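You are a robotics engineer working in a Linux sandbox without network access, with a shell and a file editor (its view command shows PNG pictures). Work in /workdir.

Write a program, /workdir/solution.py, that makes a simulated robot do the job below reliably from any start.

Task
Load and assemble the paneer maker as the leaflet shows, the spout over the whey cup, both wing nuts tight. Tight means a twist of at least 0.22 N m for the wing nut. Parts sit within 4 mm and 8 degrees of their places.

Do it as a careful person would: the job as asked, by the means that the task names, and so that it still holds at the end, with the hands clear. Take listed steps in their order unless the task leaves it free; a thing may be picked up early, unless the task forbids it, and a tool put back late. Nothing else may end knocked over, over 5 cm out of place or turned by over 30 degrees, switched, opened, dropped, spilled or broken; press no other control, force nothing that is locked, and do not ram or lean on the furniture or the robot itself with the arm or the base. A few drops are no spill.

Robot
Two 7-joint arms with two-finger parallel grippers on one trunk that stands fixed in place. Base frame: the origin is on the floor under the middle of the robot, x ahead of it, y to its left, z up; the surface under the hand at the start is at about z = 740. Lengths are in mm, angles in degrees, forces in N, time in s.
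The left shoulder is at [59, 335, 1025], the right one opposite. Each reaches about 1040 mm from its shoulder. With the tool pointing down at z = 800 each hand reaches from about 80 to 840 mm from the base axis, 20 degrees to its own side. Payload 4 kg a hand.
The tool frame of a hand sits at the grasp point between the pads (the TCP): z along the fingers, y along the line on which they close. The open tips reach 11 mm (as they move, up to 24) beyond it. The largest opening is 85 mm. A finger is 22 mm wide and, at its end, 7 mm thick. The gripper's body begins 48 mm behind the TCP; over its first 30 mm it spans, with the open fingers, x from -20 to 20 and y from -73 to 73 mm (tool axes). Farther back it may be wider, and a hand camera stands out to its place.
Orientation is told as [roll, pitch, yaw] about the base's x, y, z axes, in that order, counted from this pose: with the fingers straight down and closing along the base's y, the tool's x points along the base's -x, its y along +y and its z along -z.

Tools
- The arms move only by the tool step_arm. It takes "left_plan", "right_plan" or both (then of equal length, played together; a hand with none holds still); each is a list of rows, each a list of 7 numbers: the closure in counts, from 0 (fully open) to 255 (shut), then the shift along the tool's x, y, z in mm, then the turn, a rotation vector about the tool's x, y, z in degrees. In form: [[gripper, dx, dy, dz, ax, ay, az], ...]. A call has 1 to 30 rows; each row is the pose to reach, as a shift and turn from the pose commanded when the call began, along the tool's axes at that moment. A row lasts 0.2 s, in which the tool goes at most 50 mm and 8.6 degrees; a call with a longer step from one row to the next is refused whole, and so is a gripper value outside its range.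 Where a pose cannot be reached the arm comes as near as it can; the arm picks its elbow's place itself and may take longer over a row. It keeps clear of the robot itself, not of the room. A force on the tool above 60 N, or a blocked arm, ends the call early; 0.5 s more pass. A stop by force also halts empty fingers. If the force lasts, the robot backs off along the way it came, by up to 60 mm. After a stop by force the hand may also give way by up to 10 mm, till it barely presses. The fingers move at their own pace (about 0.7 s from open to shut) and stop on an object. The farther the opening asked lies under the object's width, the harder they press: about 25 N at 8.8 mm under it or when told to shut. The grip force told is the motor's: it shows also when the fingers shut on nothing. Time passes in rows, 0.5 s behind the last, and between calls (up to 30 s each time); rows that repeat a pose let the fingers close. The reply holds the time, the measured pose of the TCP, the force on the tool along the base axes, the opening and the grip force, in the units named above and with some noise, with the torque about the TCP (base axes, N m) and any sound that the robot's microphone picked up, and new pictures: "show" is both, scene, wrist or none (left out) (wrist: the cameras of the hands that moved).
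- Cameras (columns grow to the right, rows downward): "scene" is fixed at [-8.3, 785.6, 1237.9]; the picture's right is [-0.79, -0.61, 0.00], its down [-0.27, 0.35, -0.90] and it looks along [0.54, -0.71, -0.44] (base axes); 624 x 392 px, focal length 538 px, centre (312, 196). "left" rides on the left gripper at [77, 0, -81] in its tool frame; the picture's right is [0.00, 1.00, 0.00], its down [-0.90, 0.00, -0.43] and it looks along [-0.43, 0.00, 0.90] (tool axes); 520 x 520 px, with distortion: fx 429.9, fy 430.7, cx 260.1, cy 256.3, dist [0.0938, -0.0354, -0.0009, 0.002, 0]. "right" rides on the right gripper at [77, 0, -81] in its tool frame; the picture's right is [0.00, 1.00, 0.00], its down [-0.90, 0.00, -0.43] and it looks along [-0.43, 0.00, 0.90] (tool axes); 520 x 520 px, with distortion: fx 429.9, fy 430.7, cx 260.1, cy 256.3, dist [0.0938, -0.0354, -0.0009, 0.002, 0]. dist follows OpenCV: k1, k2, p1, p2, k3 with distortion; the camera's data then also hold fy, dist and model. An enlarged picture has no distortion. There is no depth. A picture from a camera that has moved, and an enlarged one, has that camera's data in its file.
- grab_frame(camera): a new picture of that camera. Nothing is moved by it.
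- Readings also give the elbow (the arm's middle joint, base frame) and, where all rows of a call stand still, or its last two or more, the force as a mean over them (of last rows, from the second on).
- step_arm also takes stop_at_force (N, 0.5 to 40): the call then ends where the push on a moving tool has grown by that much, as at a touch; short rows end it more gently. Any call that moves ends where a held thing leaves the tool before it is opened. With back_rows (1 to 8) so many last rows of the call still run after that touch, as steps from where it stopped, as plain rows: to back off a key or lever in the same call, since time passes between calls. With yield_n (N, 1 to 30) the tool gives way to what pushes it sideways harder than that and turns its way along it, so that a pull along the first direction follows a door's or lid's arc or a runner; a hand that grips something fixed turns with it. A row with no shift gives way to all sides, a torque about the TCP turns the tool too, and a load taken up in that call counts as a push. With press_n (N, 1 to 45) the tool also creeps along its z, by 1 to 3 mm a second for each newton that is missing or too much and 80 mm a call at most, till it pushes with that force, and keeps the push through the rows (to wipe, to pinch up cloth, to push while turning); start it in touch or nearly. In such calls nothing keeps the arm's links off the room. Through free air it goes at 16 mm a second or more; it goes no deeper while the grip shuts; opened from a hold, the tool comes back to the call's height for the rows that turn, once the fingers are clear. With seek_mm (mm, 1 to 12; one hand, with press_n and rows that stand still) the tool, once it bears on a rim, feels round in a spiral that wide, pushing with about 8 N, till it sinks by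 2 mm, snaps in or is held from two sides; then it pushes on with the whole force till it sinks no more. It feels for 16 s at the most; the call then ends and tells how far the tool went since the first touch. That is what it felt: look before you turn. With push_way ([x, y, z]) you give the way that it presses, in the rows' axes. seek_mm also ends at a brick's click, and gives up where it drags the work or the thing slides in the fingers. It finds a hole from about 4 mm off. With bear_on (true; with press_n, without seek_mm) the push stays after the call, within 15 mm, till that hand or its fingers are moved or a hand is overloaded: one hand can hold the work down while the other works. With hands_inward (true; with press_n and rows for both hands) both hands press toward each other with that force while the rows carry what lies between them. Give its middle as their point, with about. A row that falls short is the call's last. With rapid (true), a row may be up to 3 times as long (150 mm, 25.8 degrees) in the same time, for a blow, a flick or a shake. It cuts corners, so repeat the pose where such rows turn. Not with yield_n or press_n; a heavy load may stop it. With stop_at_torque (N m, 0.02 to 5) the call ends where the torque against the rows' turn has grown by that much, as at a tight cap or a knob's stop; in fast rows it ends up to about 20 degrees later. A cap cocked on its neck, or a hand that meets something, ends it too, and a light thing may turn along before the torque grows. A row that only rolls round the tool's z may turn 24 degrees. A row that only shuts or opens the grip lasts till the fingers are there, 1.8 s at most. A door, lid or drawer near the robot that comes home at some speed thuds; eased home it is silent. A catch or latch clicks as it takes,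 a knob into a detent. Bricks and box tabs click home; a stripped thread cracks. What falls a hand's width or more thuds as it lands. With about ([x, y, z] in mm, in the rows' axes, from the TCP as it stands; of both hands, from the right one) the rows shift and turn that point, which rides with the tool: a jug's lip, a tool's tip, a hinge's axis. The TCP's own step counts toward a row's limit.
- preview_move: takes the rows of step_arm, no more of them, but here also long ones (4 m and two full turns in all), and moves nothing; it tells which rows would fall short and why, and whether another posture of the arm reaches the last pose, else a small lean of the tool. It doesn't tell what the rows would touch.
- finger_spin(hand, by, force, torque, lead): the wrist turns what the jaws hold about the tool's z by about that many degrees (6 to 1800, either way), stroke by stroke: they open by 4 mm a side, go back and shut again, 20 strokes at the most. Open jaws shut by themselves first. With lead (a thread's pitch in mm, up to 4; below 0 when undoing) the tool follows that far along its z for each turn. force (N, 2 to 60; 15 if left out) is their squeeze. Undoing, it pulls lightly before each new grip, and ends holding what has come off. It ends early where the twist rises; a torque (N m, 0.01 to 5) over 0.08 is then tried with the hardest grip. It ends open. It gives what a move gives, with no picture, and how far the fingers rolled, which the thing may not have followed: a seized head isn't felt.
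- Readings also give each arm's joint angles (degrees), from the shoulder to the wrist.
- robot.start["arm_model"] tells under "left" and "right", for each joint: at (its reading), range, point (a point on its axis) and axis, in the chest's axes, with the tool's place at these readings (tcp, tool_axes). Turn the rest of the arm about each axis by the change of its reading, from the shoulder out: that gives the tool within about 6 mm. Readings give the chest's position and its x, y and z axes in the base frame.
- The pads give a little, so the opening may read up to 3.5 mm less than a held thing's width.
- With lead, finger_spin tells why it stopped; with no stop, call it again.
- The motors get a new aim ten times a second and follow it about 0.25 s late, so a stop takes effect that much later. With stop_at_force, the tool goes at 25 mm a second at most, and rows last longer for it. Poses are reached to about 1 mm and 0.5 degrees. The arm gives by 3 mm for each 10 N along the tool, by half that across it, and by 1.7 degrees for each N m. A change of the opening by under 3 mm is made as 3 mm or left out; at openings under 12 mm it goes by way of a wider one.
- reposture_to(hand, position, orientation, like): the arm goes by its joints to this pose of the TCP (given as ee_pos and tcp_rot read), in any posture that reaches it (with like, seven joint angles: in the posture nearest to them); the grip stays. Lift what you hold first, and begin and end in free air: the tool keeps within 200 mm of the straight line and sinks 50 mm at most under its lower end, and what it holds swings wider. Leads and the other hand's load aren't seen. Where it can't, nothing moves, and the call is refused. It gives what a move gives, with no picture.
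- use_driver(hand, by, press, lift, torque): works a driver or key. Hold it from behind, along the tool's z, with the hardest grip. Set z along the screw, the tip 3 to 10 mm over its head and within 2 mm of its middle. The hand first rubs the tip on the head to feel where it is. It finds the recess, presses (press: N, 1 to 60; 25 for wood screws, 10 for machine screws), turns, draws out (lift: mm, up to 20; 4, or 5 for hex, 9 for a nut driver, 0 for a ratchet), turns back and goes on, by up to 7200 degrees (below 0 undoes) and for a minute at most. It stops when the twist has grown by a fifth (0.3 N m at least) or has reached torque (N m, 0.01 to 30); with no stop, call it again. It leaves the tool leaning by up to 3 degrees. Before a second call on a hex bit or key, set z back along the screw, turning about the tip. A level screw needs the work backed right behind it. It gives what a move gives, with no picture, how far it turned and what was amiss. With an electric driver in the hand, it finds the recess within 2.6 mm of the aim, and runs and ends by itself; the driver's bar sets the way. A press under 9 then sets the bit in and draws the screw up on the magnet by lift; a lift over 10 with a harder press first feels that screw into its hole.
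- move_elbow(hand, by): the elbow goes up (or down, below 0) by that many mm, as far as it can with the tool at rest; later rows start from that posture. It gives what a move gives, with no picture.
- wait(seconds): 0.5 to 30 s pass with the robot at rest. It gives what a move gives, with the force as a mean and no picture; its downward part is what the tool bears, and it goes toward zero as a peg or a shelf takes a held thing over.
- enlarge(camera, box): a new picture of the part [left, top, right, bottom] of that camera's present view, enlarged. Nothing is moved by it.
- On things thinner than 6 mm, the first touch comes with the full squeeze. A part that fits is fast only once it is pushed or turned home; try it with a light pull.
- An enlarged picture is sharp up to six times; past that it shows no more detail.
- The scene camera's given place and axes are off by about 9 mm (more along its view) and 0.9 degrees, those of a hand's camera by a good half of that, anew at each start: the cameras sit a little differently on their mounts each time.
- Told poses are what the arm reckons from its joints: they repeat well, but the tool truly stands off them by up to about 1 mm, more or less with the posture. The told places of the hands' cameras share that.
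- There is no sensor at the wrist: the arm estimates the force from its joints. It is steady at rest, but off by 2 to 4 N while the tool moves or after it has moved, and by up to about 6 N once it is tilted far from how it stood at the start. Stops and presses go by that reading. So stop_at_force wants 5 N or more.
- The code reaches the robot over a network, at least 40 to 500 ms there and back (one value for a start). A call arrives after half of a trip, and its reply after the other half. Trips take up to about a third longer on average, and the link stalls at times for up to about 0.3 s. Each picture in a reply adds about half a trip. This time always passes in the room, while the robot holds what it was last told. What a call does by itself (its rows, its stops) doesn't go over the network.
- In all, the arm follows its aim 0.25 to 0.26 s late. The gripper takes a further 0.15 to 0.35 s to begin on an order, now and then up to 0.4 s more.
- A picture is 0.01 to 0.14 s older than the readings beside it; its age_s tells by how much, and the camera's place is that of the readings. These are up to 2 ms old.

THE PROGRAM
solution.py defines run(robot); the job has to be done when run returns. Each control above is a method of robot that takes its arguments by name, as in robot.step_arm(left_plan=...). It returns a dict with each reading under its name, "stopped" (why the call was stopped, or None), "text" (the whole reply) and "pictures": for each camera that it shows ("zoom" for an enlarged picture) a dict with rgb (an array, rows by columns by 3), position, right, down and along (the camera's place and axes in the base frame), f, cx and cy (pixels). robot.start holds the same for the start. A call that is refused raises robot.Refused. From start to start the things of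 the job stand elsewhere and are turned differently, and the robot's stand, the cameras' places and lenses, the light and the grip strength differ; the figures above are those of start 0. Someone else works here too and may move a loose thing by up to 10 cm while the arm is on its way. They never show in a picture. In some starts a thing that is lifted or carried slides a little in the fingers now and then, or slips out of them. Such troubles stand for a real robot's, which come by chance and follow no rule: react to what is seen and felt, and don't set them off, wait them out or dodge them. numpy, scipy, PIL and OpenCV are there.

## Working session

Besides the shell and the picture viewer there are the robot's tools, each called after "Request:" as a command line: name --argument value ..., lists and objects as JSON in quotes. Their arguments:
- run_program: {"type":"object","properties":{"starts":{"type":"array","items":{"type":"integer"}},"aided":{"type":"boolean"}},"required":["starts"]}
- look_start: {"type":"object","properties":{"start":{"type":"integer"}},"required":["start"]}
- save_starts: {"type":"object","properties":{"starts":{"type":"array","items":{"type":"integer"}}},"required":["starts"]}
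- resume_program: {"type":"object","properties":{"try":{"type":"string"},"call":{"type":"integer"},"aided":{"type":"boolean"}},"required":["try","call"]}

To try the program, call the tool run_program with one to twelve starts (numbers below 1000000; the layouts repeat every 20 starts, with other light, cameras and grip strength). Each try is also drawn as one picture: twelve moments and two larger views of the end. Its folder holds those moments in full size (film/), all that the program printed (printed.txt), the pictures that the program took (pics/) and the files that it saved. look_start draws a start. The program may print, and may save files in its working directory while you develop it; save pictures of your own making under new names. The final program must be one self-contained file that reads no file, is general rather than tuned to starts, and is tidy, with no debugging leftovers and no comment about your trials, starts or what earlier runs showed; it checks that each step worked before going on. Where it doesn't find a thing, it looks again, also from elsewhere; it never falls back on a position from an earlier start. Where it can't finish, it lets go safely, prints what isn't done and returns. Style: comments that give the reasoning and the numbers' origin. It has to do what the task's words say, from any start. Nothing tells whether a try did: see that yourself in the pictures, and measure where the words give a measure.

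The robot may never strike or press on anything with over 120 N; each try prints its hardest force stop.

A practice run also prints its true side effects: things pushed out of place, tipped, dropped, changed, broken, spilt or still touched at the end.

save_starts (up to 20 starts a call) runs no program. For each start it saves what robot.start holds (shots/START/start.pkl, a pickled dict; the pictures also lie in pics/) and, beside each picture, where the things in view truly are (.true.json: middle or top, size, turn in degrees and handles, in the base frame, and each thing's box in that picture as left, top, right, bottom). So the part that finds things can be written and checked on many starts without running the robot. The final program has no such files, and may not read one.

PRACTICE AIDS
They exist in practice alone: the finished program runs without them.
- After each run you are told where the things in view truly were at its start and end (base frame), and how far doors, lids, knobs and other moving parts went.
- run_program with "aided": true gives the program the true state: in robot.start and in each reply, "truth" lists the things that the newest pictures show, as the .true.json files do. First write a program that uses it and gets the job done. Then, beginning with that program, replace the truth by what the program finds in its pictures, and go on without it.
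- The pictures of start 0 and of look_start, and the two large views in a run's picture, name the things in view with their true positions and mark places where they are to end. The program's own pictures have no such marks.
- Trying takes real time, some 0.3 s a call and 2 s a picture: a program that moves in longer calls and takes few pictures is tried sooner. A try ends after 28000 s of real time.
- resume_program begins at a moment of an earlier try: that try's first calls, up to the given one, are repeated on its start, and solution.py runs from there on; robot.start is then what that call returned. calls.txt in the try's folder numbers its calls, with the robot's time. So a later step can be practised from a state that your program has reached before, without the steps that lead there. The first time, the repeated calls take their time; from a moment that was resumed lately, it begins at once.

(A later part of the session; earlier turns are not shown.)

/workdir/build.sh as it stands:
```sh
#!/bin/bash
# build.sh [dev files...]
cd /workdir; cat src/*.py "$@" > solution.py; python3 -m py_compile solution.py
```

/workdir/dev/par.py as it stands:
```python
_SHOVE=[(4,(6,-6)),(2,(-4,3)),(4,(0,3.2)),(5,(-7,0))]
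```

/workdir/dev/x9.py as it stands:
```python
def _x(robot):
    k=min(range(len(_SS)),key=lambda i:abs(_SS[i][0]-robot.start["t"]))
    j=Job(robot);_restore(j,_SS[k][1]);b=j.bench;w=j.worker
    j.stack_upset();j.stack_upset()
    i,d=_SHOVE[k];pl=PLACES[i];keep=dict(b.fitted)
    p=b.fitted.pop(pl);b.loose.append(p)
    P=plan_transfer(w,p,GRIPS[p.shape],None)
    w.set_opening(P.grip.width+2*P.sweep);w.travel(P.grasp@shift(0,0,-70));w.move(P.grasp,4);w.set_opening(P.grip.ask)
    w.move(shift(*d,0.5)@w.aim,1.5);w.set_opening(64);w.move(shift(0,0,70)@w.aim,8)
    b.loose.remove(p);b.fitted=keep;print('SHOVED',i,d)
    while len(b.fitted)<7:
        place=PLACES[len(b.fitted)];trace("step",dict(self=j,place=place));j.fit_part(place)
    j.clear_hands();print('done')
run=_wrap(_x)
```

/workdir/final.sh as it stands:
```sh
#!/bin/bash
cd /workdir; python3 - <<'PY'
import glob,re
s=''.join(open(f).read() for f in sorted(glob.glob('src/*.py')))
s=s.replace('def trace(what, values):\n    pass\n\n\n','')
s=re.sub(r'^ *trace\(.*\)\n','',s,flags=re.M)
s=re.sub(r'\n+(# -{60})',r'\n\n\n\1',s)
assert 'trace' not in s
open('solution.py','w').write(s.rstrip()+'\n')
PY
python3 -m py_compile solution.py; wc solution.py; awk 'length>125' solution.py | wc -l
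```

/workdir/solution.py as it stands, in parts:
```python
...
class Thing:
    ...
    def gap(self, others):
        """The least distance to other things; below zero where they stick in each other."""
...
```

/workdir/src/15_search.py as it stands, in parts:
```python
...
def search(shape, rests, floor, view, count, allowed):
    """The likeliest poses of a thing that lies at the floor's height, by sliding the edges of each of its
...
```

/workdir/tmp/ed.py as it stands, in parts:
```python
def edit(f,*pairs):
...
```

View /workdir/tmp/m.png

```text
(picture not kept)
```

```bash
cd /workdir && python3 - <<'E'
import re,glob
for d in sorted(sum((glob.glob('/workdir/runs/'+a+'*') for a in '029 030 034 041 042 043 047 048 050 054'.split()),[])):
    try: L=open(d+'/calls_full.txt').readlines();O=open(d+'/out.txt').readlines()
    except: continue
    C={}
    for l in L:
        m=re.search(r"^## (\d+) .*ee_pos: (\[[^\]]*\]).*gripper_width: ([-\d.]+)",l)
        if m: C[int(m[1])]=([round(x) for x in eval(m[2])],'held thing' in l,float(m[3]))
    n=g=0;S=[]
    for l in O:
        m=re.search(r'^\[(\d+) ',l)
        if m: n=int(m[1])
        if 'grip left' in l: g=n
        if 'not in the fingers' in l:
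            e=[i for i in sorted(C) if i>g and C[i][1]][:1] or [g+1]
            S.append((l.split('the ')[1][:-11][-6:],C[g][2],C[g][0],C[e[0]][0]))
    if O and any(x.startswith(('Stopped','FAILED','Traceback')) for x in O): print(d[-12:],[x for x in O if x.startswith(('Stopped','FAILED','Traceback'))][0][:50].strip(),S[-1:])
E
```

```text
/029_start44 Stopped, as the whey cup could not be fitted. Not []
/029_start45 Stopped, as the wing nut could not be fitted. Not []
/029_start46 Stopped, as a wing nut could not be tightened. Not [('spring', 17.3, [651, -449, 788], [622, -378, 922])]
/029_start55 Stopped, as the wing nut could not be fitted. Not [('ng nut', 11.2, [412, -270, 776], [413, -269, 825])]
/029_start57 Stopped, as a wing nut could not be tightened. Not []
/029_start58 Stopped, as a wing nut could not be tightened. Not [('n disc', 52.4, [542, 229, 772], [623, 49, 888])]
/030_start75 Stopped, as the drain disc could not be fitted. No [('n disc', 52.5, [434, 209, 772], [605, 30, 849])]
/030_start78 Stopped, as the thick washer could not be fitted. [('washer', 22.8, [681, -281, 777], [681, -281, 797])]
/034_start84 Stopped, as the whey cup could not be fitted. Not [('ey cup', 40.6, [603, -173, 788], [603, -173, 827])]
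/034_start88 Stopped, as the wing nut could not be fitted. Not []
/034_start90 Stopped, as the spring board is nowhere to be seen []
041_start126 Stopped, as the press spring could not be fitted. [('spring', 16.5, [514, -432, 767], [655, -234, 950])]
041_start134 Stopped, as the wing nut could not be fitted. Not [('ng nut', 39.6, [435, -313, 776], [436, -312, 922])]
041_start175 Stopped, as the thick washer could not be fitted. []
042_start212 Stopped, as the elbow would touch the wall. Not do []
043_start212 Stopped, as the thick washer could not be fitted. [('washer', 22.8, [663, -220, 777], [672, -14, 976])]
043_start235 Stopped, as the whey cup could not be fitted. Not []
047_start247 Stopped, as the thick washer could not be fitted. []
050_start305 Stopped, as the thick washer could not be fitted. [('washer', 21.2, [518, -226, 775], [488, -120, 1000])]
```

```bash
cd /workdir && echo '_SHOVE=[(4,(6,-6)),(4,(-2.5,2.5)),(4,(0,3.2)),(5,(-7,0))]' > dev/par.py; ./build.sh dev/rec.py dev/tr.py dev/st.py dev/par.py dev/x9.py; python3 -m py_compile solution.py
```

```text
(no output)
```

Request:
resume_program --try "048_start255" --call 242

```text
start 255: the program ran to its end; ended at 673 s after 128 calls; force stops 0; side effects: none; picture: runs/058_start255/film.png
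truly, at the start (base frame, mm): paneer maker base middle [597.0, 6.0, 846.0], turned -15.0 degrees; drip dish middle [707.0, 342.0, 758.0], turned -94.0 degrees; whey cup middle [589.0, -381.0, 762.0], turned 166.0 degrees; drain disc middle [469.0, 406.0, 754.0], turned -29.0 degrees; cake of curd middle [564.0, 410.0, 758.0], turned 126.0 degrees; drain disc middle [433.0, 209.0, 754.0], turned -31.0 degrees; cake of curd middle [545.0, 294.0, 758.0], turned -92.0 degrees; cheese hoop middle [666.0, 234.0, 781.0], turned -96.0 degrees; follower middle [538.0, 221.0, 768.0], turned 107.0 degrees; press bar middle [709.0, -389.0, 757.0], turned 127.0 degrees; spring seat middle [505.0, -233.0, 754.0], turned -38.0 degrees; press spring middle [549.0, -244.0, 765.0], turned 159.0 degrees; thick washer middle [617.0, -227.0, 752.0], turned 122.0 degrees; spring seat middle [540.0, -310.0, 754.0], turned 105.0 degrees; press spring middle [516.0, -364.0, 765.0], turned 72.0 degrees; thick washer middle [589.0, -274.0, 752.0], turned -88.0 degrees
truly, at the end (base frame, mm): paneer maker base middle [597.0, 6.0, 846.0], turned -15.0 degrees; drip dish middle [600.0, 19.0, 798.0], turned -16.0 degrees; whey cup middle [582.0, -51.0, 774.0], turned -120.0 degrees; drain disc middle [603.0, 30.0, 822.0], turned -81.0 degrees; cake of curd middle [603.0, 31.0, 810.0], turned 56.0 degrees; drain disc middle [603.0, 30.0, 798.0], turned 30.0 degrees; cake of curd middle [603.0, 30.0, 834.0], turned -169.0 degrees; cheese hoop middle [602.0, 30.0, 825.0], turned -130.0 degrees; follower middle [538.0, 221.0, 768.0], turned 107.0 degrees; press bar middle [709.0, -389.0, 757.0], turned 127.0 degrees; spring seat middle [505.0, -233.0, 754.0], turned -38.0 degrees; press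 spring middle [549.0, -244.0, 765.0], turned 159.0 degrees; thick washer middle [617.0, -227.0, 752.0], turned 122.0 degrees; spring seat middle [540.0, -310.0, 754.0], turned 105.0 degrees; press spring middle [516.0, -364.0, 765.0], turned 72.0 degrees; thick washer middle [589.0, -274.0, 752.0], turned -88.0 degrees
0 retries; done
```

```bash
cd /workdir; grep -E "stack|Stack|SHOVED|=====|plan|inspect" runs/058_start255/out.txt | sed -E 's/ +/ /g; s/ q \[.*//' | cut -c1-140; ./final.sh; python3 -m pyflakes solution.py 2>/dev/null | head
```

```text
[6 t460 c5] stack 0.62 [-0.2 -0.1 0.1] 0.79 [-0.2 -0.4 0.5] 0.72 [-0.2 -0.2 0.1] 0.42 [ 0.2 -0. -0.6]
[12 t468 c9] stack 0.59 [-0.4 0.2 0.3] 0.78 [-0.4 -0.3 1.1] 0.67 [-0.4 0.2 0.2] 0.41 [-0. 0.1 -0.2]
SHOVED 4 (-2.5, 2.5)
[19 t487 c10] step ===== 6 cheese hoop
[26 t492 c15] stack 0.56 [-0.1 0.1 0.1] 0.49 [-0.1 -0.4 0.2] 0.59 [-1.9 2.9 0.3] 0.45 [-1.8 3.1 -0.6]
Stacking again: the drain disc has been pushed aside.
[26 t492 c15] step ===== 4 drain disc
[30 t502 c67] plan left cost 3.4 ANYHOW H [-0. 0. 28.07] lean 0 tilts 2 2 sweep 6.0
[50 t560 c70] stack 0.62 [-0.2 -0.1 0.4] 0.38 [-1.6 1.2 0.3]
[54 t567 c71] plan left cost 0.0 direct H [-0. 0. 21.68] lean 0 tilts 0 0 sweep 6.0
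[73 t589 c72] inspect drain disc s=0.69 off [-0.23 0.25 0.22] tilt 0.0
[73 t589 c72] step ===== 5 cake of curd
[77 t595 c73] plan left cost 0.0 direct H [-0. 0. 24.57] lean 0 tilts 3 0 sweep 6.0
[97 t622 c74] inspect cake of curd s=0.51 off [-0.08 -0.25 -1.98] tilt 0.0
[97 t622 c74] step ===== 6 cheese hoop
[103 t627 c79] stack 0.69 [-0.2 -0. 0.1] 0.82 [-0.3 -0.2 0.5] 0.72 [-0. -0.3 0.2] 0.44 [-0.1 -0.8 -0.3]
[107 t638 c80] plan left cost 0.0 direct H [-0. 0. 60.3] lean 0 tilts 0 0 sweep 6.0
[127 t669 c81] inspect cheese hoop s=0.58 off [-1.03 -0.12 -0.03] tilt 0.0
  2307  15135 120716 solution.py
0
```

```bash
cd /workdir && cat > tmp/e1.py <<'E'
import sys; sys.path.insert(0,'/workdir/tmp'); from ed import edit
edit('50_plan',
'''    sink = np.clip(part.gap(worker.bench.firm), -3, 3)
''','''    gap = part.gap(worker.bench.firm)
    sink = np.clip(gap, -3, 3) if gap < 6 else 0.0      # higher up, it lies on another loose part
''')
E
grep -q "higher up, it lies" src/50_plan.py || python3 tmp/e1.py; ./final.sh; cp solution.py tmp/solution_059.py; rm -rf tmp/src_059; cp -r src tmp/src_059
```

```text
  2308  15153 120798 solution.py
0
```

Request:
run_program --starts '[358,359,360,361,362,363,364,365,366,367,368,369]'

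```text
start 358: the program ran to its end; ended at 1759 s after 970 calls; force stops 0; side effects: none; picture: runs/059_start358/film.png
truly, at the start (base frame, mm): paneer maker base middle [661.0, -63.0, 846.0], turned -1.0 degrees; drip dish middle [776.0, 313.0, 758.0], turned -164.0 degrees; whey cup middle [641.0, -433.0, 762.0], turned -92.0 degrees; drain disc middle [542.0, 229.0, 754.0], turned -112.0 degrees; cake of curd middle [643.0, 272.0, 758.0], turned -83.0 degrees; drain disc middle [520.0, 111.0, 750.0], turned 132.0 degrees; cake of curd middle [652.0, 191.0, 758.0], turned -83.0 degrees; cheese hoop middle [792.0, 147.0, 781.0], turned -52.0 degrees; follower middle [622.0, 105.0, 768.0], turned -83.0 degrees; press bar middle [799.0, -447.0, 756.0], turned 54.0 degrees; spring seat middle [801.0, -283.0, 752.0], turned 54.0 degrees; press spring middle [526.0, -442.0, 765.0], turned -172.0 degrees; thick washer middle [683.0, -279.0, 752.0], turned -92.0 degrees; spring seat middle [618.0, -293.0, 754.0], turned -123.0 degrees; press spring middle [525.0, -321.0, 765.0], turned -107.0 degrees; thick washer middle [677.0, -367.0, 752.0], turned -107.0 degrees
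truly, at the end (base frame, mm): paneer maker base middle [661.0, -63.0, 846.0], turned -1.0 degrees; drip dish middle [661.0, -48.0, 798.0], turned -1.0 degrees; whey cup middle [659.0, -122.0, 774.0], turned -19.0 degrees; drain disc middle [662.0, -38.0, 798.0], turned -156.0 degrees; cake of curd middle [663.0, -39.0, 834.0], turned 130.0 degrees; drain disc middle [662.0, -38.0, 822.0], turned -14.0 degrees; cake of curd middle [662.0, -38.0, 810.0], turned -94.0 degrees; cheese hoop middle [662.0, -38.0, 825.0], turned -68.0 degrees; follower middle [661.0, -38.0, 860.0], turned -90.0 degrees; press bar middle [662.0, -38.0, 886.0], turned -2.0 degrees; spring seat middle [582.0, -36.0, 897.0], turned 136.0 degrees; press spring middle [582.0, -36.0, 916.0], turned -129.0 degrees; thick washer middle [742.0, -40.0, 933.0], turned -125.0 degrees; spring seat middle [741.0, -40.0, 897.0], turned -166.0 degrees; press spring middle [742.0, -41.0, 916.0], turned -159.0 degrees; thick washer middle [581.0, -36.0, 933.0], turned -85.0 degrees
Trying again: the drip dish does not go into its place.
Trying again: the spring seat is not where it seemed to be.
Trying again: the spring seat is not where it seemed to be.
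Trying again: the spring seat is not where it seemed to be.
Trying again: the spring seat is not where it seemed to be.
Trying again: the spring seat is not where it seemed to be.
Trying again: the spring seat is not where it seemed to be.
Trying again: the jaws closed to 12 mm, which is not the thick washer.
The paneer maker is loaded and assembled, and both wing nuts are tight.

start 359: the program ran to its end; ended at 1569 s after 868 calls; force stops 0; side effects: none; picture: runs/059_start359/film.png
truly, at the start (base frame, mm): paneer maker base middle [538.0, -50.0, 846.0], turned 83.0 degrees; drip dish middle [608.0, 388.0, 758.0], turned -14.0 degrees; whey cup middle [505.0, -329.0, 762.0], turned -173.0 degrees; drain disc middle [411.0, 361.0, 754.0], turned 139.0 degrees; cake of curd middle [372.0, 134.0, 755.0], turned 31.0 degrees; drain disc middle [404.0, 280.0, 754.0], turned 9.0 degrees; cake of curd middle [659.0, 240.0, 756.0], turned 128.0 degrees; cheese hoop middle [599.0, 141.0, 778.0], turned 3.0 degrees; follower middle [502.0, 220.0, 768.0], turned 18.0 degrees; press bar middle [663.0, -397.0, 756.0], turned -106.0 degrees; spring seat middle [518.0, -388.0, 754.0], turned -161.0 degrees; press spring middle [542.0, -230.0, 765.0], turned -133.0 degrees; thick washer middle [561.0, -352.0, 752.0], turned -174.0 degrees; spring seat middle [363.0, -390.0, 744.0], turned -6.0 degrees; press spring middle [366.0, -218.0, 755.0], turned -159.0 degrees; thick washer middle [443.0, -287.0, 752.0], turned 154.0 degrees
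truly, at the end (base frame, mm): paneer maker base middle [538.0, -50.0, 846.0], turned 84.0 degrees; drip dish middle [525.0, -48.0, 798.0], turned 84.0 degrees; whey cup middle [595.0, -57.0, 774.0], turned -146.0 degrees; cake of curd middle [514.0, -48.0, 834.0], turned 30.0 degrees; drain disc middle [514.0, -47.0, 822.0], turned -7.0 degrees; cake of curd middle [514.0, -48.0, 810.0], turned 68.0 degrees; cheese hoop middle [513.0, -46.0, 825.0], turned -12.0 degrees; follower middle [513.0, -47.0, 860.0], turned -2.0 degrees; press bar middle [514.0, -48.0, 886.0], turned -97.0 degrees; spring seat middle [522.0, 32.0, 897.0], turned -117.0 degrees; press spring middle [504.0, -127.0, 916.0], turned -99.0 degrees; thick washer middle [505.0, -126.0, 933.0], turned -147.0 degrees; spring seat middle [504.0, -127.0, 897.0], turned 17.0 degrees; press spring middle [522.0, 32.0, 916.0], turned 137.0 degrees; thick washer middle [522.0, 32.0, 933.0], turned -172.0 degrees; wing nut middle [504.0, -127.0, 946.0], turned 166.0 degrees
Trying again: the drain disc is no longer where it was.
Trying again: the drain disc is not where it seemed to be.
Trying again: the cake of curd does not sit right.
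The paneer maker is loaded and assembled, and both wing nuts are tight.

start 360: the program ran to its end; ended at 1891 s after 912 calls; force stops 0; side effects: none; picture: runs/059_start360/film.png
truly, at the start (base frame, mm): paneer maker base middle [468.0, 32.0, 846.0], turned 169.0 degrees; drip dish middle [606.0, 411.0, 759.0], turned -40.0 degrees; whey cup middle [344.0, -166.0, 762.0], turned 71.0 degrees; drain disc middle [378.0, 370.0, 754.0], turned 103.0 degrees; cake of curd middle [474.0, 343.0, 758.0], turned -72.0 degrees; drain disc middle [474.0, 450.0, 754.0], turned -84.0 degrees; cake of curd middle [369.0, 218.0, 758.0], turned 9.0 degrees; cheese hoop middle [561.0, 238.0, 781.0], turned 23.0 degrees; follower middle [451.0, 232.0, 768.0], turned 13.0 degrees; press bar middle [580.0, -236.0, 757.0], turned -76.0 degrees; spring seat middle [319.0, -354.0, 750.0], turned 89.0 degrees; press spring middle [399.0, -175.0, 765.0], turned 130.0 degrees; thick washer middle [477.0, -172.0, 752.0], turned 149.0 degrees; spring seat middle [464.0, -231.0, 754.0], turned -19.0 degrees; press spring middle [512.0, -289.0, 765.0], turned 164.0 degrees; thick washer middle [510.0, -348.0, 752.0], turned -173.0 degrees
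truly, at the end (base frame, mm): paneer maker base middle [468.0, 31.0, 846.0], turned 169.0 degrees; drip dish middle [466.0, 16.0, 798.0], turned 168.0 degrees; whey cup middle [479.0, 88.0, 774.0], turned -48.0 degrees; drain disc middle [464.0, 5.0, 798.0], turned -45.0 degrees; cake of curd middle [463.0, 6.0, 834.0], turned -118.0 degrees; cake of curd middle [464.0, 6.0, 810.0], turned 90.0 degrees; cheese hoop middle [464.0, 6.0, 825.0], turned -5.0 degrees; follower middle [464.0, 6.0, 860.0], turned -10.0 degrees; press bar middle [464.0, 6.0, 886.0], turned -11.0 degrees; spring seat middle [542.0, -9.0, 897.0], turned 36.0 degrees; press spring middle [386.0, 22.0, 916.0], turned 94.0 degrees; thick washer middle [385.0, 21.0, 933.0], turned 147.0 degrees; spring seat middle [385.0, 21.0, 897.0], turned 1.0 degrees; press spring middle [543.0, -8.0, 916.0], turned -176.0 degrees; thick washer middle [543.0, -8.0, 933.0], turned -124.0 degrees; wing nut middle [542.0, -9.0, 946.0], turned -179.0 degrees
Trying again: the cake of curd is not in the fingers.
Trying again: the cake of curd is not in the fingers.
The paneer maker is loaded and assembled, and both wing nuts are tight.

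start 361: the program ran to its end; ended at 1743 s after 826 calls; force stops 0; side effects: none; picture: runs/059_start361/film.png
truly, at the start (base frame, mm): paneer maker base middle [418.0, 61.0, 846.0], turned 1.0 degrees; drip dish middle [595.0, 480.0, 756.0], turned 167.0 degrees; whey cup middle [314.0, -235.0, 759.0], turned 173.0 degrees; drain disc middle [322.0, 485.0, 751.0], turned -46.0 degrees; cake of curd middle [421.0, 456.0, 758.0], turned -154.0 degrees; drain disc middle [365.0, 356.0, 754.0], turned -95.0 degrees; cake of curd middle [326.0, 270.0, 758.0], turned 175.0 degrees; cheese hoop middle [593.0, 268.0, 781.0], turned 122.0 degrees; follower middle [437.0, 268.0, 768.0], turned 151.0 degrees; press bar middle [562.0, -210.0, 757.0], turned -90.0 degrees; spring seat middle [405.0, -129.0, 754.0], turned -76.0 degrees; press spring middle [630.0, -166.0, 748.0], turned 104.0 degrees; thick washer middle [502.0, -177.0, 752.0], turned 11.0 degrees; spring seat middle [437.0, -292.0, 754.0], turned -35.0 degrees; press spring middle [338.0, -163.0, 765.0], turned 47.0 degrees; thick washer middle [377.0, -261.0, 752.0], turned -70.0 degrees
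truly, at the end (base frame, mm): paneer maker base middle [418.0, 61.0, 846.0], turned 1.0 degrees; drip dish middle [418.0, 74.0, 798.0], turned 1.0 degrees; cake of curd middle [419.0, 85.0, 810.0], turned 132.0 degrees; drain disc middle [418.0, 86.0, 798.0], turned -152.0 degrees; cheese hoop middle [419.0, 86.0, 825.0], turned 90.0 degrees; follower middle [419.0, 85.0, 860.0], turned 123.0 degrees; press bar middle [417.0, 85.0, 886.0], turned 1.0 degrees; spring seat middle [498.0, 87.0, 897.0], turned -52.0 degrees; press spring middle [338.0, 85.0, 916.0], turned 37.0 degrees; thick washer middle [338.0, 84.0, 933.0], turned 41.0 degrees; spring seat middle [338.0, 84.0, 897.0], turned -71.0 degrees; press spring middle [498.0, 87.0, 916.0], turned -31.0 degrees; wing nut middle [497.0, 87.0, 946.0], turned 172.0 degrees; wing nut middle [337.0, 85.0, 946.0], turned -159.0 degrees; curd board middle [464.0, 349.0, 745.0], turned -95.0 degrees; spring board middle [467.0, -210.0, 751.0], turned -90.0 degrees
The paneer maker is loaded and assembled, and both wing nuts are tight.

start 362: the program ran to its end; ended at 1609 s after 814 calls; force stops 0; side effects: none; picture: runs/059_start362/film.png
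truly, at the start (base frame, mm): paneer maker base middle [491.0, -82.0, 846.0], turned 2.0 degrees; drip dish middle [622.0, 322.0, 758.0], turned -65.0 degrees; whey cup middle [507.0, -430.0, 762.0], turned -90.0 degrees; drain disc middle [397.0, 340.0, 754.0], turned -130.0 degrees; cake of curd middle [500.0, 229.0, 758.0], turned -174.0 degrees; drain disc middle [427.0, 207.0, 754.0], turned 77.0 degrees; cake of curd middle [675.0, 137.0, 754.0], turned -8.0 degrees; cheese hoop middle [587.0, 125.0, 781.0], turned -4.0 degrees; follower middle [489.0, 124.0, 768.0], turned 151.0 degrees; press bar middle [612.0, -360.0, 757.0], turned -90.0 degrees; spring seat middle [392.0, -453.0, 754.0], turned 161.0 degrees; press spring middle [449.0, -445.0, 765.0], turned -125.0 degrees; thick washer middle [394.0, -311.0, 752.0], turned 164.0 degrees; spring seat middle [437.0, -320.0, 754.0], turned -90.0 degrees; press spring middle [524.0, -368.0, 765.0], turned -169.0 degrees; thick washer middle [542.0, -330.0, 752.0], turned -90.0 degrees
truly, at the end (base frame, mm): paneer maker base middle [491.0, -82.0, 846.0], turned 2.0 degrees; drip dish middle [491.0, -68.0, 798.0], turned 2.0 degrees; whey cup middle [493.0, -141.0, 774.0], turned -10.0 degrees; cake of curd middle [492.0, -57.0, 810.0], turned 141.0 degrees; drain disc middle [492.0, -57.0, 798.0], turned 37.0 degrees; cake of curd middle [491.0, -57.0, 834.0], turned -35.0 degrees; cheese hoop middle [491.0, -56.0, 825.0], turned -27.0 degrees; follower middle [491.0, -57.0, 860.0], turned 131.0 degrees; press bar middle [490.0, -57.0, 886.0], turned 2.0 degrees; spring seat middle [410.0, -59.0, 897.0], turned -155.0 degrees; press spring middle [570.0, -55.0, 916.0], turned -80.0 degrees;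 thick washer middle [410.0, -60.0, 933.0], turned -171.0 degrees; spring seat middle [570.0, -54.0, 897.0], turned -57.0 degrees; press spring middle [410.0, -60.0, 916.0], turned -126.0 degrees; thick washer middle [570.0, -54.0, 933.0], turned -59.0 degrees; wing nut middle [410.0, -60.0, 946.0], turned 105.0 degrees
The paneer maker is loaded and assembled, and both wing nuts are tight.

start 363: the program ran to its end; ended at 1756 s after 865 calls; force stops 0; side effects: none; picture: runs/059_start363/film.png
truly, at the start (base frame, mm): paneer maker base middle [562.0, -78.0, 846.0], turned -75.0 degrees; drip dish middle [698.0, 312.0, 758.0], turned -9.0 degrees; whey cup middle [553.0, -334.0, 762.0], turned 123.0 degrees; drain disc middle [479.0, 109.0, 753.0], turned -138.0 degrees; cake of curd middle [556.0, 335.0, 758.0], turned 175.0 degrees; drain disc middle [486.0, 202.0, 754.0], turned -45.0 degrees; cake of curd middle [462.0, 337.0, 754.0], turned -29.0 degrees; cheese hoop middle [731.0, 141.0, 781.0], turned -9.0 degrees; follower middle [567.0, 129.0, 768.0], turned 90.0 degrees; press bar middle [712.0, -360.0, 757.0], turned -90.0 degrees; spring seat middle [555.0, -276.0, 754.0], turned 162.0 degrees; press spring middle [468.0, -374.0, 755.0], turned 5.0 degrees; thick washer middle [631.0, -305.0, 752.0], turned 29.0 degrees; spring seat middle [762.0, -412.0, 751.0], turned 150.0 degrees; press spring middle [460.0, -440.0, 755.0], turned 101.0 degrees; thick washer middle [658.0, -379.0, 752.0], turned 159.0 degrees
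truly, at the end (base frame, mm): paneer maker base middle [562.0, -77.0, 846.0], turned -76.0 degrees; drip dish middle [576.0, -74.0, 798.0], turned -74.0 degrees; whey cup middle [506.0, -91.0, 774.0], turned 145.0 degrees; drain disc middle [587.0, -72.0, 822.0], turned 137.0 degrees; cake of curd middle [587.0, -71.0, 810.0], turned 156.0 degrees; drain disc middle [587.0, -71.0, 798.0], turned 25.0 degrees; cake of curd middle [586.0, -72.0, 834.0], turned -147.0 degrees; cheese hoop middle [586.0, -72.0, 825.0], turned -38.0 degrees; follower middle [587.0, -71.0, 860.0], turned 75.0 degrees; press bar middle [587.0, -71.0, 886.0], turned 104.0 degrees; press spring middle [567.0, 6.0, 916.0], turned 97.0 degrees; spring seat middle [567.0, 6.0, 897.0], turned -121.0 degrees; thick washer middle [567.0, 7.0, 933.0], turned -171.0 degrees; wing nut middle [567.0, 7.0, 946.0], turned -179.0 degrees
Trying again: the cheese hoop is no longer where it was.
Trying again: the cheese hoop is not where it seemed to be.
The paneer maker is loaded and assembled, and both wing nuts are tight.

start 364: the program ran to its end; ended at 1536 s after 845 calls; force stops 0; side effects: none; picture: runs/059_start364/film.png
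truly, at the start (base frame, mm): paneer maker base middle [645.0, 73.0, 846.0], turned -1.0 degrees; drip dish middle [815.0, 496.0, 758.0], turned -8.0 degrees; whey cup middle [638.0, -278.0, 762.0], turned -171.0 degrees; drain disc middle [773.0, 246.0, 751.0], turned -45.0 degrees; cake of curd middle [669.0, 465.0, 758.0], turned -90.0 degrees; drain disc middle [557.0, 375.0, 754.0], turned -94.0 degrees; cake of curd middle [533.0, 247.0, 754.0], turned 24.0 degrees; cheese hoop middle [756.0, 379.0, 781.0], turned -113.0 degrees; follower middle [591.0, 486.0, 768.0], turned -142.0 degrees; press bar middle [798.0, -241.0, 757.0], turned 86.0 degrees; spring seat middle [724.0, -266.0, 754.0], turned -55.0 degrees; press spring middle [567.0, -125.0, 765.0], turned -90.0 degrees; thick washer middle [567.0, -248.0, 752.0], turned -132.0 degrees; spring seat middle [701.0, -173.0, 754.0], turned 167.0 degrees; press spring middle [539.0, -162.0, 765.0], turned 102.0 degrees; thick washer middle [701.0, -120.0, 752.0], turned 91.0 degrees
truly, at the end (base frame, mm): paneer maker base middle [645.0, 73.0, 846.0], turned -1.0 degrees; drip dish middle [646.0, 88.0, 798.0], turned -1.0 degrees; whey cup middle [645.0, 15.0, 774.0], turned -109.0 degrees; drain disc middle [646.0, 99.0, 822.0], turned -19.0 degrees; cake of curd middle [645.0, 99.0, 810.0], turned -162.0 degrees; drain disc middle [646.0, 99.0, 798.0], turned -50.0 degrees; cake of curd middle [646.0, 99.0, 834.0], turned 31.0 degrees; cheese hoop middle [646.0, 98.0, 825.0], turned -149.0 degrees; follower middle [646.0, 99.0, 860.0], turned 172.0 degrees; press bar middle [644.0, 98.0, 886.0], turned -1.0 degrees; spring seat middle [565.0, 99.0, 897.0], turned -66.0 degrees; press spring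 middle [564.0, 100.0, 916.0], turned 165.0 degrees; thick washer middle [565.0, 99.0, 933.0], turned 131.0 degrees; spring seat middle [725.0, 97.0, 897.0], turned -129.0 degrees; press spring middle [725.0, 97.0, 916.0], turned -174.0 degrees; thick washer middle [725.0, 97.0, 933.0], turned 109.0 degrees
The paneer maker is loaded and assembled, and both wing nuts are tight.

start 365: the program ran to its end; ended at 1626 s after 861 calls; force stops 0; side effects: none; picture: runs/059_start365/film.png
truly, at the start (base frame, mm): paneer maker base middle [525.0, -13.0, 846.0], turned -82.0 degrees; drip dish middle [663.0, 349.0, 757.0], turned -84.0 degrees; whey cup middle [489.0, -401.0, 762.0], turned 140.0 degrees; drain disc middle [674.0, 247.0, 750.0], turned 151.0 degrees; cake of curd middle [420.0, 389.0, 758.0], turned -33.0 degrees; drain disc middle [545.0, 413.0, 750.0], turned 128.0 degrees; cake of curd middle [497.0, 268.0, 758.0], turned -90.0 degrees; cheese hoop middle [592.0, 184.0, 781.0], turned 93.0 degrees; follower middle [360.0, 169.0, 764.0], turned 79.0 degrees; press bar middle [612.0, -254.0, 757.0], turned -76.0 degrees; spring seat middle [662.0, -384.0, 751.0], turned -138.0 degrees; press spring middle [457.0, -350.0, 765.0], turned -4.0 degrees; thick washer middle [474.0, -242.0, 752.0], turned 111.0 degrees; spring seat middle [577.0, -399.0, 754.0], turned -38.0 degrees; press spring middle [544.0, -290.0, 765.0], turned 141.0 degrees; thick washer middle [517.0, -226.0, 752.0], turned -13.0 degrees
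truly, at the end (base frame, mm): paneer maker base middle [524.0, -12.0, 846.0], turned -83.0 degrees; drip dish middle [538.0, -11.0, 798.0], turned -81.0 degrees; whey cup middle [467.0, -20.0, 774.0], turned 179.0 degrees; drain disc middle [550.0, -9.0, 822.0], turned 110.0 degrees; cake of curd middle [550.0, -8.0, 810.0], turned 41.0 degrees; drain disc middle [550.0, -8.0, 798.0], turned 112.0 degrees; cake of curd middle [550.0, -9.0, 834.0], turned -127.0 degrees; cheese hoop middle [549.0, -8.0, 825.0], turned 69.0 degrees; follower middle [549.0, -8.0, 860.0], turned 23.0 degrees; press bar middle [549.0, -9.0, 886.0], turned 97.0 degrees; spring seat middle [539.0, 71.0, 897.0], turned -69.0 degrees; press spring middle [560.0, -88.0, 916.0], turned 23.0 degrees; thick washer middle [560.0, -88.0, 933.0], turned 118.0 degrees; spring seat middle [559.0, -88.0, 897.0], turned -9.0 degrees; press spring middle [540.0, 71.0, 916.0], turned -162.0 degrees; thick washer middle [539.0, 70.0, 933.0], turned 15.0 degrees
The paneer maker is loaded and assembled, and both wing nuts are tight.

start 366: the program ran to its end; ended at 1872 s after 888 calls; force stops 0; side effects: none; picture: runs/059_start366/film.png
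truly, at the start (base frame, mm): paneer maker base middle [693.0, -137.0, 846.0], turned 16.0 degrees; drip dish middle [740.0, 309.0, 758.0], turned -171.0 degrees; whey cup middle [697.0, -496.0, 762.0], turned -88.0 degrees; drain disc middle [824.0, 165.0, 750.0], turned -165.0 degrees; cake of curd middle [637.0, 311.0, 755.0], turned 80.0 degrees; drain disc middle [563.0, 165.0, 754.0], turned -85.0 degrees; cake of curd middle [669.0, 63.0, 758.0], turned -3.0 degrees; cheese hoop middle [812.0, 58.0, 777.0], turned -109.0 degrees; follower middle [516.0, 64.0, 764.0], turned 164.0 degrees; press bar middle [790.0, -470.0, 757.0], turned 89.0 degrees; spring seat middle [724.0, -351.0, 754.0], turned 82.0 degrees; press spring middle [651.0, -449.0, 765.0], turned 64.0 degrees; thick washer middle [657.0, -362.0, 752.0], turned -178.0 degrees; spring seat middle [714.0, -411.0, 754.0], turned 12.0 degrees; press spring middle [508.0, -434.0, 748.0], turned -82.0 degrees; thick washer middle [576.0, -334.0, 752.0], turned -4.0 degrees
truly, at the end (base frame, mm): paneer maker base middle [693.0, -137.0, 846.0], turned 16.0 degrees; drip dish middle [689.0, -124.0, 798.0], turned 17.0 degrees; whey cup middle [709.0, -193.0, 774.0], turned -101.0 degrees; drain disc middle [686.0, -112.0, 822.0], turned 117.0 degrees; cake of curd middle [686.0, -113.0, 834.0], turned -14.0 degrees; drain disc middle [686.0, -114.0, 798.0], turned -64.0 degrees; cake of curd middle [685.0, -115.0, 810.0], turned 46.0 degrees; cheese hoop middle [685.0, -113.0, 825.0], turned -160.0 degrees; follower middle [685.0, -114.0, 860.0], turned -49.0 degrees; press bar middle [686.0, -114.0, 886.0], turned -163.0 degrees; spring seat middle [762.0, -91.0, 897.0], turned 83.0 degrees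; press spring middle [609.0, -136.0, 916.0], turned 102.0 degrees; thick washer middle [763.0, -91.0, 933.0], turned -122.0 degrees; spring seat middle [609.0, -136.0, 897.0], turned 40.0 degrees; press spring middle [762.0, -91.0, 916.0], turned 54.0 degrees; thick washer middle [610.0, -135.0, 933.0], turned 74.0 degrees
Trying again: the jaws closed to 12 mm, which is not the thick washer.
Trying again: the thick washer is not where it seemed to be.
The paneer maker is loaded and assembled, and both wing nuts are tight.

start 367: the program ran to its end; ended at 1766 s after 901 calls; force stops 1, the hardest at 60 N; side effects: none; picture: runs/059_start367/film.png
truly, at the start (base frame, mm): paneer maker base middle [654.0, 106.0, 846.0], turned 89.0 degrees; drip dish middle [605.0, 502.0, 758.0], turned 16.0 degrees; whey cup middle [642.0, -259.0, 762.0], turned 5.0 degrees; drain disc middle [477.0, 493.0, 751.0], turned 14.0 degrees; cake of curd middle [478.0, 393.0, 755.0], turned -108.0 degrees; drain disc middle [497.0, 265.0, 754.0], turned 134.0 degrees; cake of curd middle [611.0, 394.0, 758.0], turned -88.0 degrees; cheese hoop middle [744.0, 329.0, 781.0], turned -36.0 degrees; follower middle [613.0, 284.0, 768.0], turned 90.0 degrees; press bar middle [730.0, -163.0, 757.0], turned -71.0 degrees; spring seat middle [487.0, -121.0, 754.0], turned 40.0 degrees; press spring middle [488.0, -282.0, 765.0], turned 120.0 degrees; thick washer middle [759.0, -297.0, 751.0], turned 44.0 degrees; spring seat middle [650.0, -195.0, 754.0], turned -154.0 degrees; press spring middle [609.0, -190.0, 765.0], turned -97.0 degrees; thick washer middle [462.0, -208.0, 742.0], turned -9.0 degrees
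truly, at the end (base frame, mm): paneer maker base middle [654.0, 106.0, 846.0], turned 90.0 degrees; drip dish middle [639.0, 106.0, 798.0], turned 89.0 degrees; whey cup middle [713.0, 105.0, 774.0], turned -55.0 degrees; drain disc middle [629.0, 107.0, 798.0], turned -115.0 degrees; cake of curd middle [629.0, 106.0, 834.0], turned -177.0 degrees; drain disc middle [628.0, 107.0, 822.0], turned 152.0 degrees; cake of curd middle [630.0, 106.0, 810.0], turned -64.0 degrees; cheese hoop middle [629.0, 107.0, 825.0], turned -72.0 degrees; follower middle [629.0, 107.0, 860.0], turned 63.0 degrees; press bar middle [629.0, 107.0, 886.0], turned 89.0 degrees; spring seat middle [630.0, 186.0, 897.0], turned 73.0 degrees; press spring middle [630.0, 186.0, 916.0], turned 80.0 degrees; thick washer middle [629.0, 26.0, 933.0], turned 78.0 degrees; spring seat middle [628.0, 26.0, 897.0], turned 104.0 degrees; press spring middle [628.0, 27.0, 916.0], turned 148.0 degrees; thick washer middle [630.0, 186.0, 933.0], turned -24.0 degrees
Trying again: the thick washer does not go into its place.
The paneer maker is loaded and assembled, and both wing nuts are tight.

start 368: the program ran to its end; ended at 1544 s after 856 calls; force stops 0; side effects: none; picture: runs/059_start368/film.png
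truly, at the start (base frame, mm): paneer maker base middle [427.0, -3.0, 846.0], turned -11.0 degrees; drip dish middle [609.0, 386.0, 758.0], turned -92.0 degrees; whey cup middle [457.0, -330.0, 762.0], turned -90.0 degrees; drain disc middle [334.0, 264.0, 754.0], turned -177.0 degrees; cake of curd middle [373.0, 458.0, 758.0], turned 83.0 degrees; drain disc middle [336.0, 350.0, 753.0], turned -141.0 degrees; cake of curd middle [580.0, 297.0, 758.0], turned 89.0 degrees; cheese hoop middle [456.0, 457.0, 781.0], turned -16.0 degrees; follower middle [411.0, 217.0, 768.0], turned 50.0 degrees; press bar middle [519.0, -355.0, 757.0], turned -92.0 degrees; spring seat middle [454.0, -187.0, 754.0], turned -1.0 degrees; press spring middle [331.0, -183.0, 765.0], turned 159.0 degrees; thick washer middle [598.0, -186.0, 752.0], turned 116.0 degrees; spring seat middle [520.0, -180.0, 754.0], turned -150.0 degrees; press spring middle [623.0, -312.0, 748.0], turned -95.0 degrees; thick washer middle [394.0, -208.0, 752.0], turned -24.0 degrees
truly, at the end (base frame, mm): paneer maker base middle [427.0, -3.0, 846.0], turned -11.0 degrees; drip dish middle [431.0, 11.0, 798.0], turned -11.0 degrees; whey cup middle [416.0, -59.0, 774.0], turned -18.0 degrees; cake of curd middle [433.0, 21.0, 810.0], turned 21.0 degrees; cheese hoop middle [433.0, 22.0, 825.0], turned -74.0 degrees; follower middle [433.0, 23.0, 860.0], turned 26.0 degrees; press bar middle [433.0, 21.0, 886.0], turned -11.0 degrees; spring seat middle [354.0, 37.0, 897.0], turned -58.0 degrees; press spring middle [354.0, 37.0, 916.0], turned 90.0 degrees; thick washer middle [354.0, 38.0, 933.0], turned 165.0 degrees; spring seat middle [510.0, 7.0, 897.0], turned -131.0 degrees; press spring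 middle [511.0, 6.0, 916.0], turned 86.0 degrees; thick washer middle [511.0, 6.0, 933.0], turned -66.0 degrees; wing nut middle [354.0, 38.0, 946.0], turned 22.0 degrees; wing nut middle [511.0, 6.0, 946.0], turned 177.0 degrees; spring board middle [467.0, -260.0, 751.0], turned -90.0 degrees
Trying again: the wing nut is not in the fingers.
The paneer maker is loaded and assembled, and both wing nuts are tight.

start 369: the program ran to its end; ended at 1504 s after 804 calls; force stops 0; side effects: none; picture: runs/059_start369/film.png
truly, at the start (base frame, mm): paneer maker base middle [526.0, -88.0, 846.0], turned -177.0 degrees; drip dish middle [666.0, 347.0, 757.0], turned -150.0 degrees; whey cup middle [499.0, -389.0, 762.0], turned -177.0 degrees; drain disc middle [518.0, 105.0, 754.0], turned 139.0 degrees; cake of curd middle [497.0, 300.0, 758.0], turned -90.0 degrees; drain disc middle [417.0, 218.0, 754.0], turned -90.0 degrees; cake of curd middle [567.0, 226.0, 758.0], turned 79.0 degrees; cheese hoop middle [632.0, 118.0, 781.0], turned -118.0 degrees; follower middle [401.0, 105.0, 768.0], turned 170.0 degrees; press bar middle [614.0, -360.0, 757.0], turned -90.0 degrees; spring seat middle [475.0, -323.0, 754.0], turned -147.0 degrees; press spring middle [523.0, -267.0, 765.0], turned 116.0 degrees; thick washer middle [380.0, -341.0, 752.0], turned -180.0 degrees; spring seat middle [566.0, -372.0, 754.0], turned 10.0 degrees; press spring middle [366.0, -419.0, 755.0], turned 121.0 degrees; thick washer middle [520.0, -328.0, 752.0], turned -13.0 degrees
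truly, at the end (base frame, mm): paneer maker base middle [526.0, -88.0, 846.0], turned -177.0 degrees; drip dish middle [527.0, -102.0, 798.0], turned -178.0 degrees; whey cup middle [522.0, -31.0, 774.0], turned -128.0 degrees; drain disc middle [528.0, -114.0, 822.0], turned 114.0 degrees; cake of curd middle [527.0, -114.0, 834.0], turned -131.0 degrees; drain disc middle [527.0, -114.0, 798.0], turned 165.0 degrees; cake of curd middle [528.0, -114.0, 810.0], turned 41.0 degrees; cheese hoop middle [528.0, -114.0, 825.0], turned -138.0 degrees; follower middle [527.0, -114.0, 860.0], turned 177.0 degrees; press bar middle [528.0, -113.0, 886.0], turned 4.0 degrees; spring seat middle [447.0, -117.0, 897.0], turned -123.0 degrees; press spring middle [607.0, -109.0, 916.0], turned 137.0 degrees; thick washer middle [607.0, -108.0, 933.0], turned -78.0 degrees; spring seat middle [607.0, -109.0, 897.0], turned 48.0 degrees; press spring middle [448.0, -117.0, 916.0], turned 161.0 degrees; thick washer middle [448.0, -117.0, 933.0], turned 2.0 degrees
The paneer maker is loaded and assembled, and both wing nuts are tight.
```

```bash
cd /workdir && cmp solution.py tmp/solution_059.py && echo same && wc -l solution.py && ls && ls -d */059* 2>/dev/null
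```

```text
same
2308 solution.py
__pycache__
build.sh
dev
final.sh
old
pics
runs
shots
solution.py
src
start0
tmp
runs/059_start358
runs/059_start359
runs/059_start360
runs/059_start361
runs/059_start362
runs/059_start363
runs/059_start364
runs/059_start365
runs/059_start366
runs/059_start367
runs/059_start368
runs/059_start369
```

```bash
cd /workdir && ls runs/059_start367 runs/059_start367/film && cat runs/059_start367/printed.txt && grep -n -i -E "force|stop" runs/059_start367/calls.txt | head -20; wc -l runs/059_start367/calls.txt; head -5 runs/059_start367/calls.txt
```

```text
runs/059_start367:
calls.txt
film
film.png
pics
printed.txt
solution.py

runs/059_start367/film:
00_0s.png
01_53s.png
02_104s.png
03_211s.png
04_302s.png
05_423s.png
06_583s.png
07_806s.png
08_1055s.png
09_1299s.png
10_1522s.png
11_1766s.png
Trying again: the thick washer does not go into its place.
The paneer maker is loaded and assembled, and both wing nuts are tight.
901 runs/059_start367/calls.txt
1 1.0 s step_arm
2 9.7 s reposture_to
3 10.9 s step_arm
4 19.0 s reposture_to
5 27.5 s reposture_to
```

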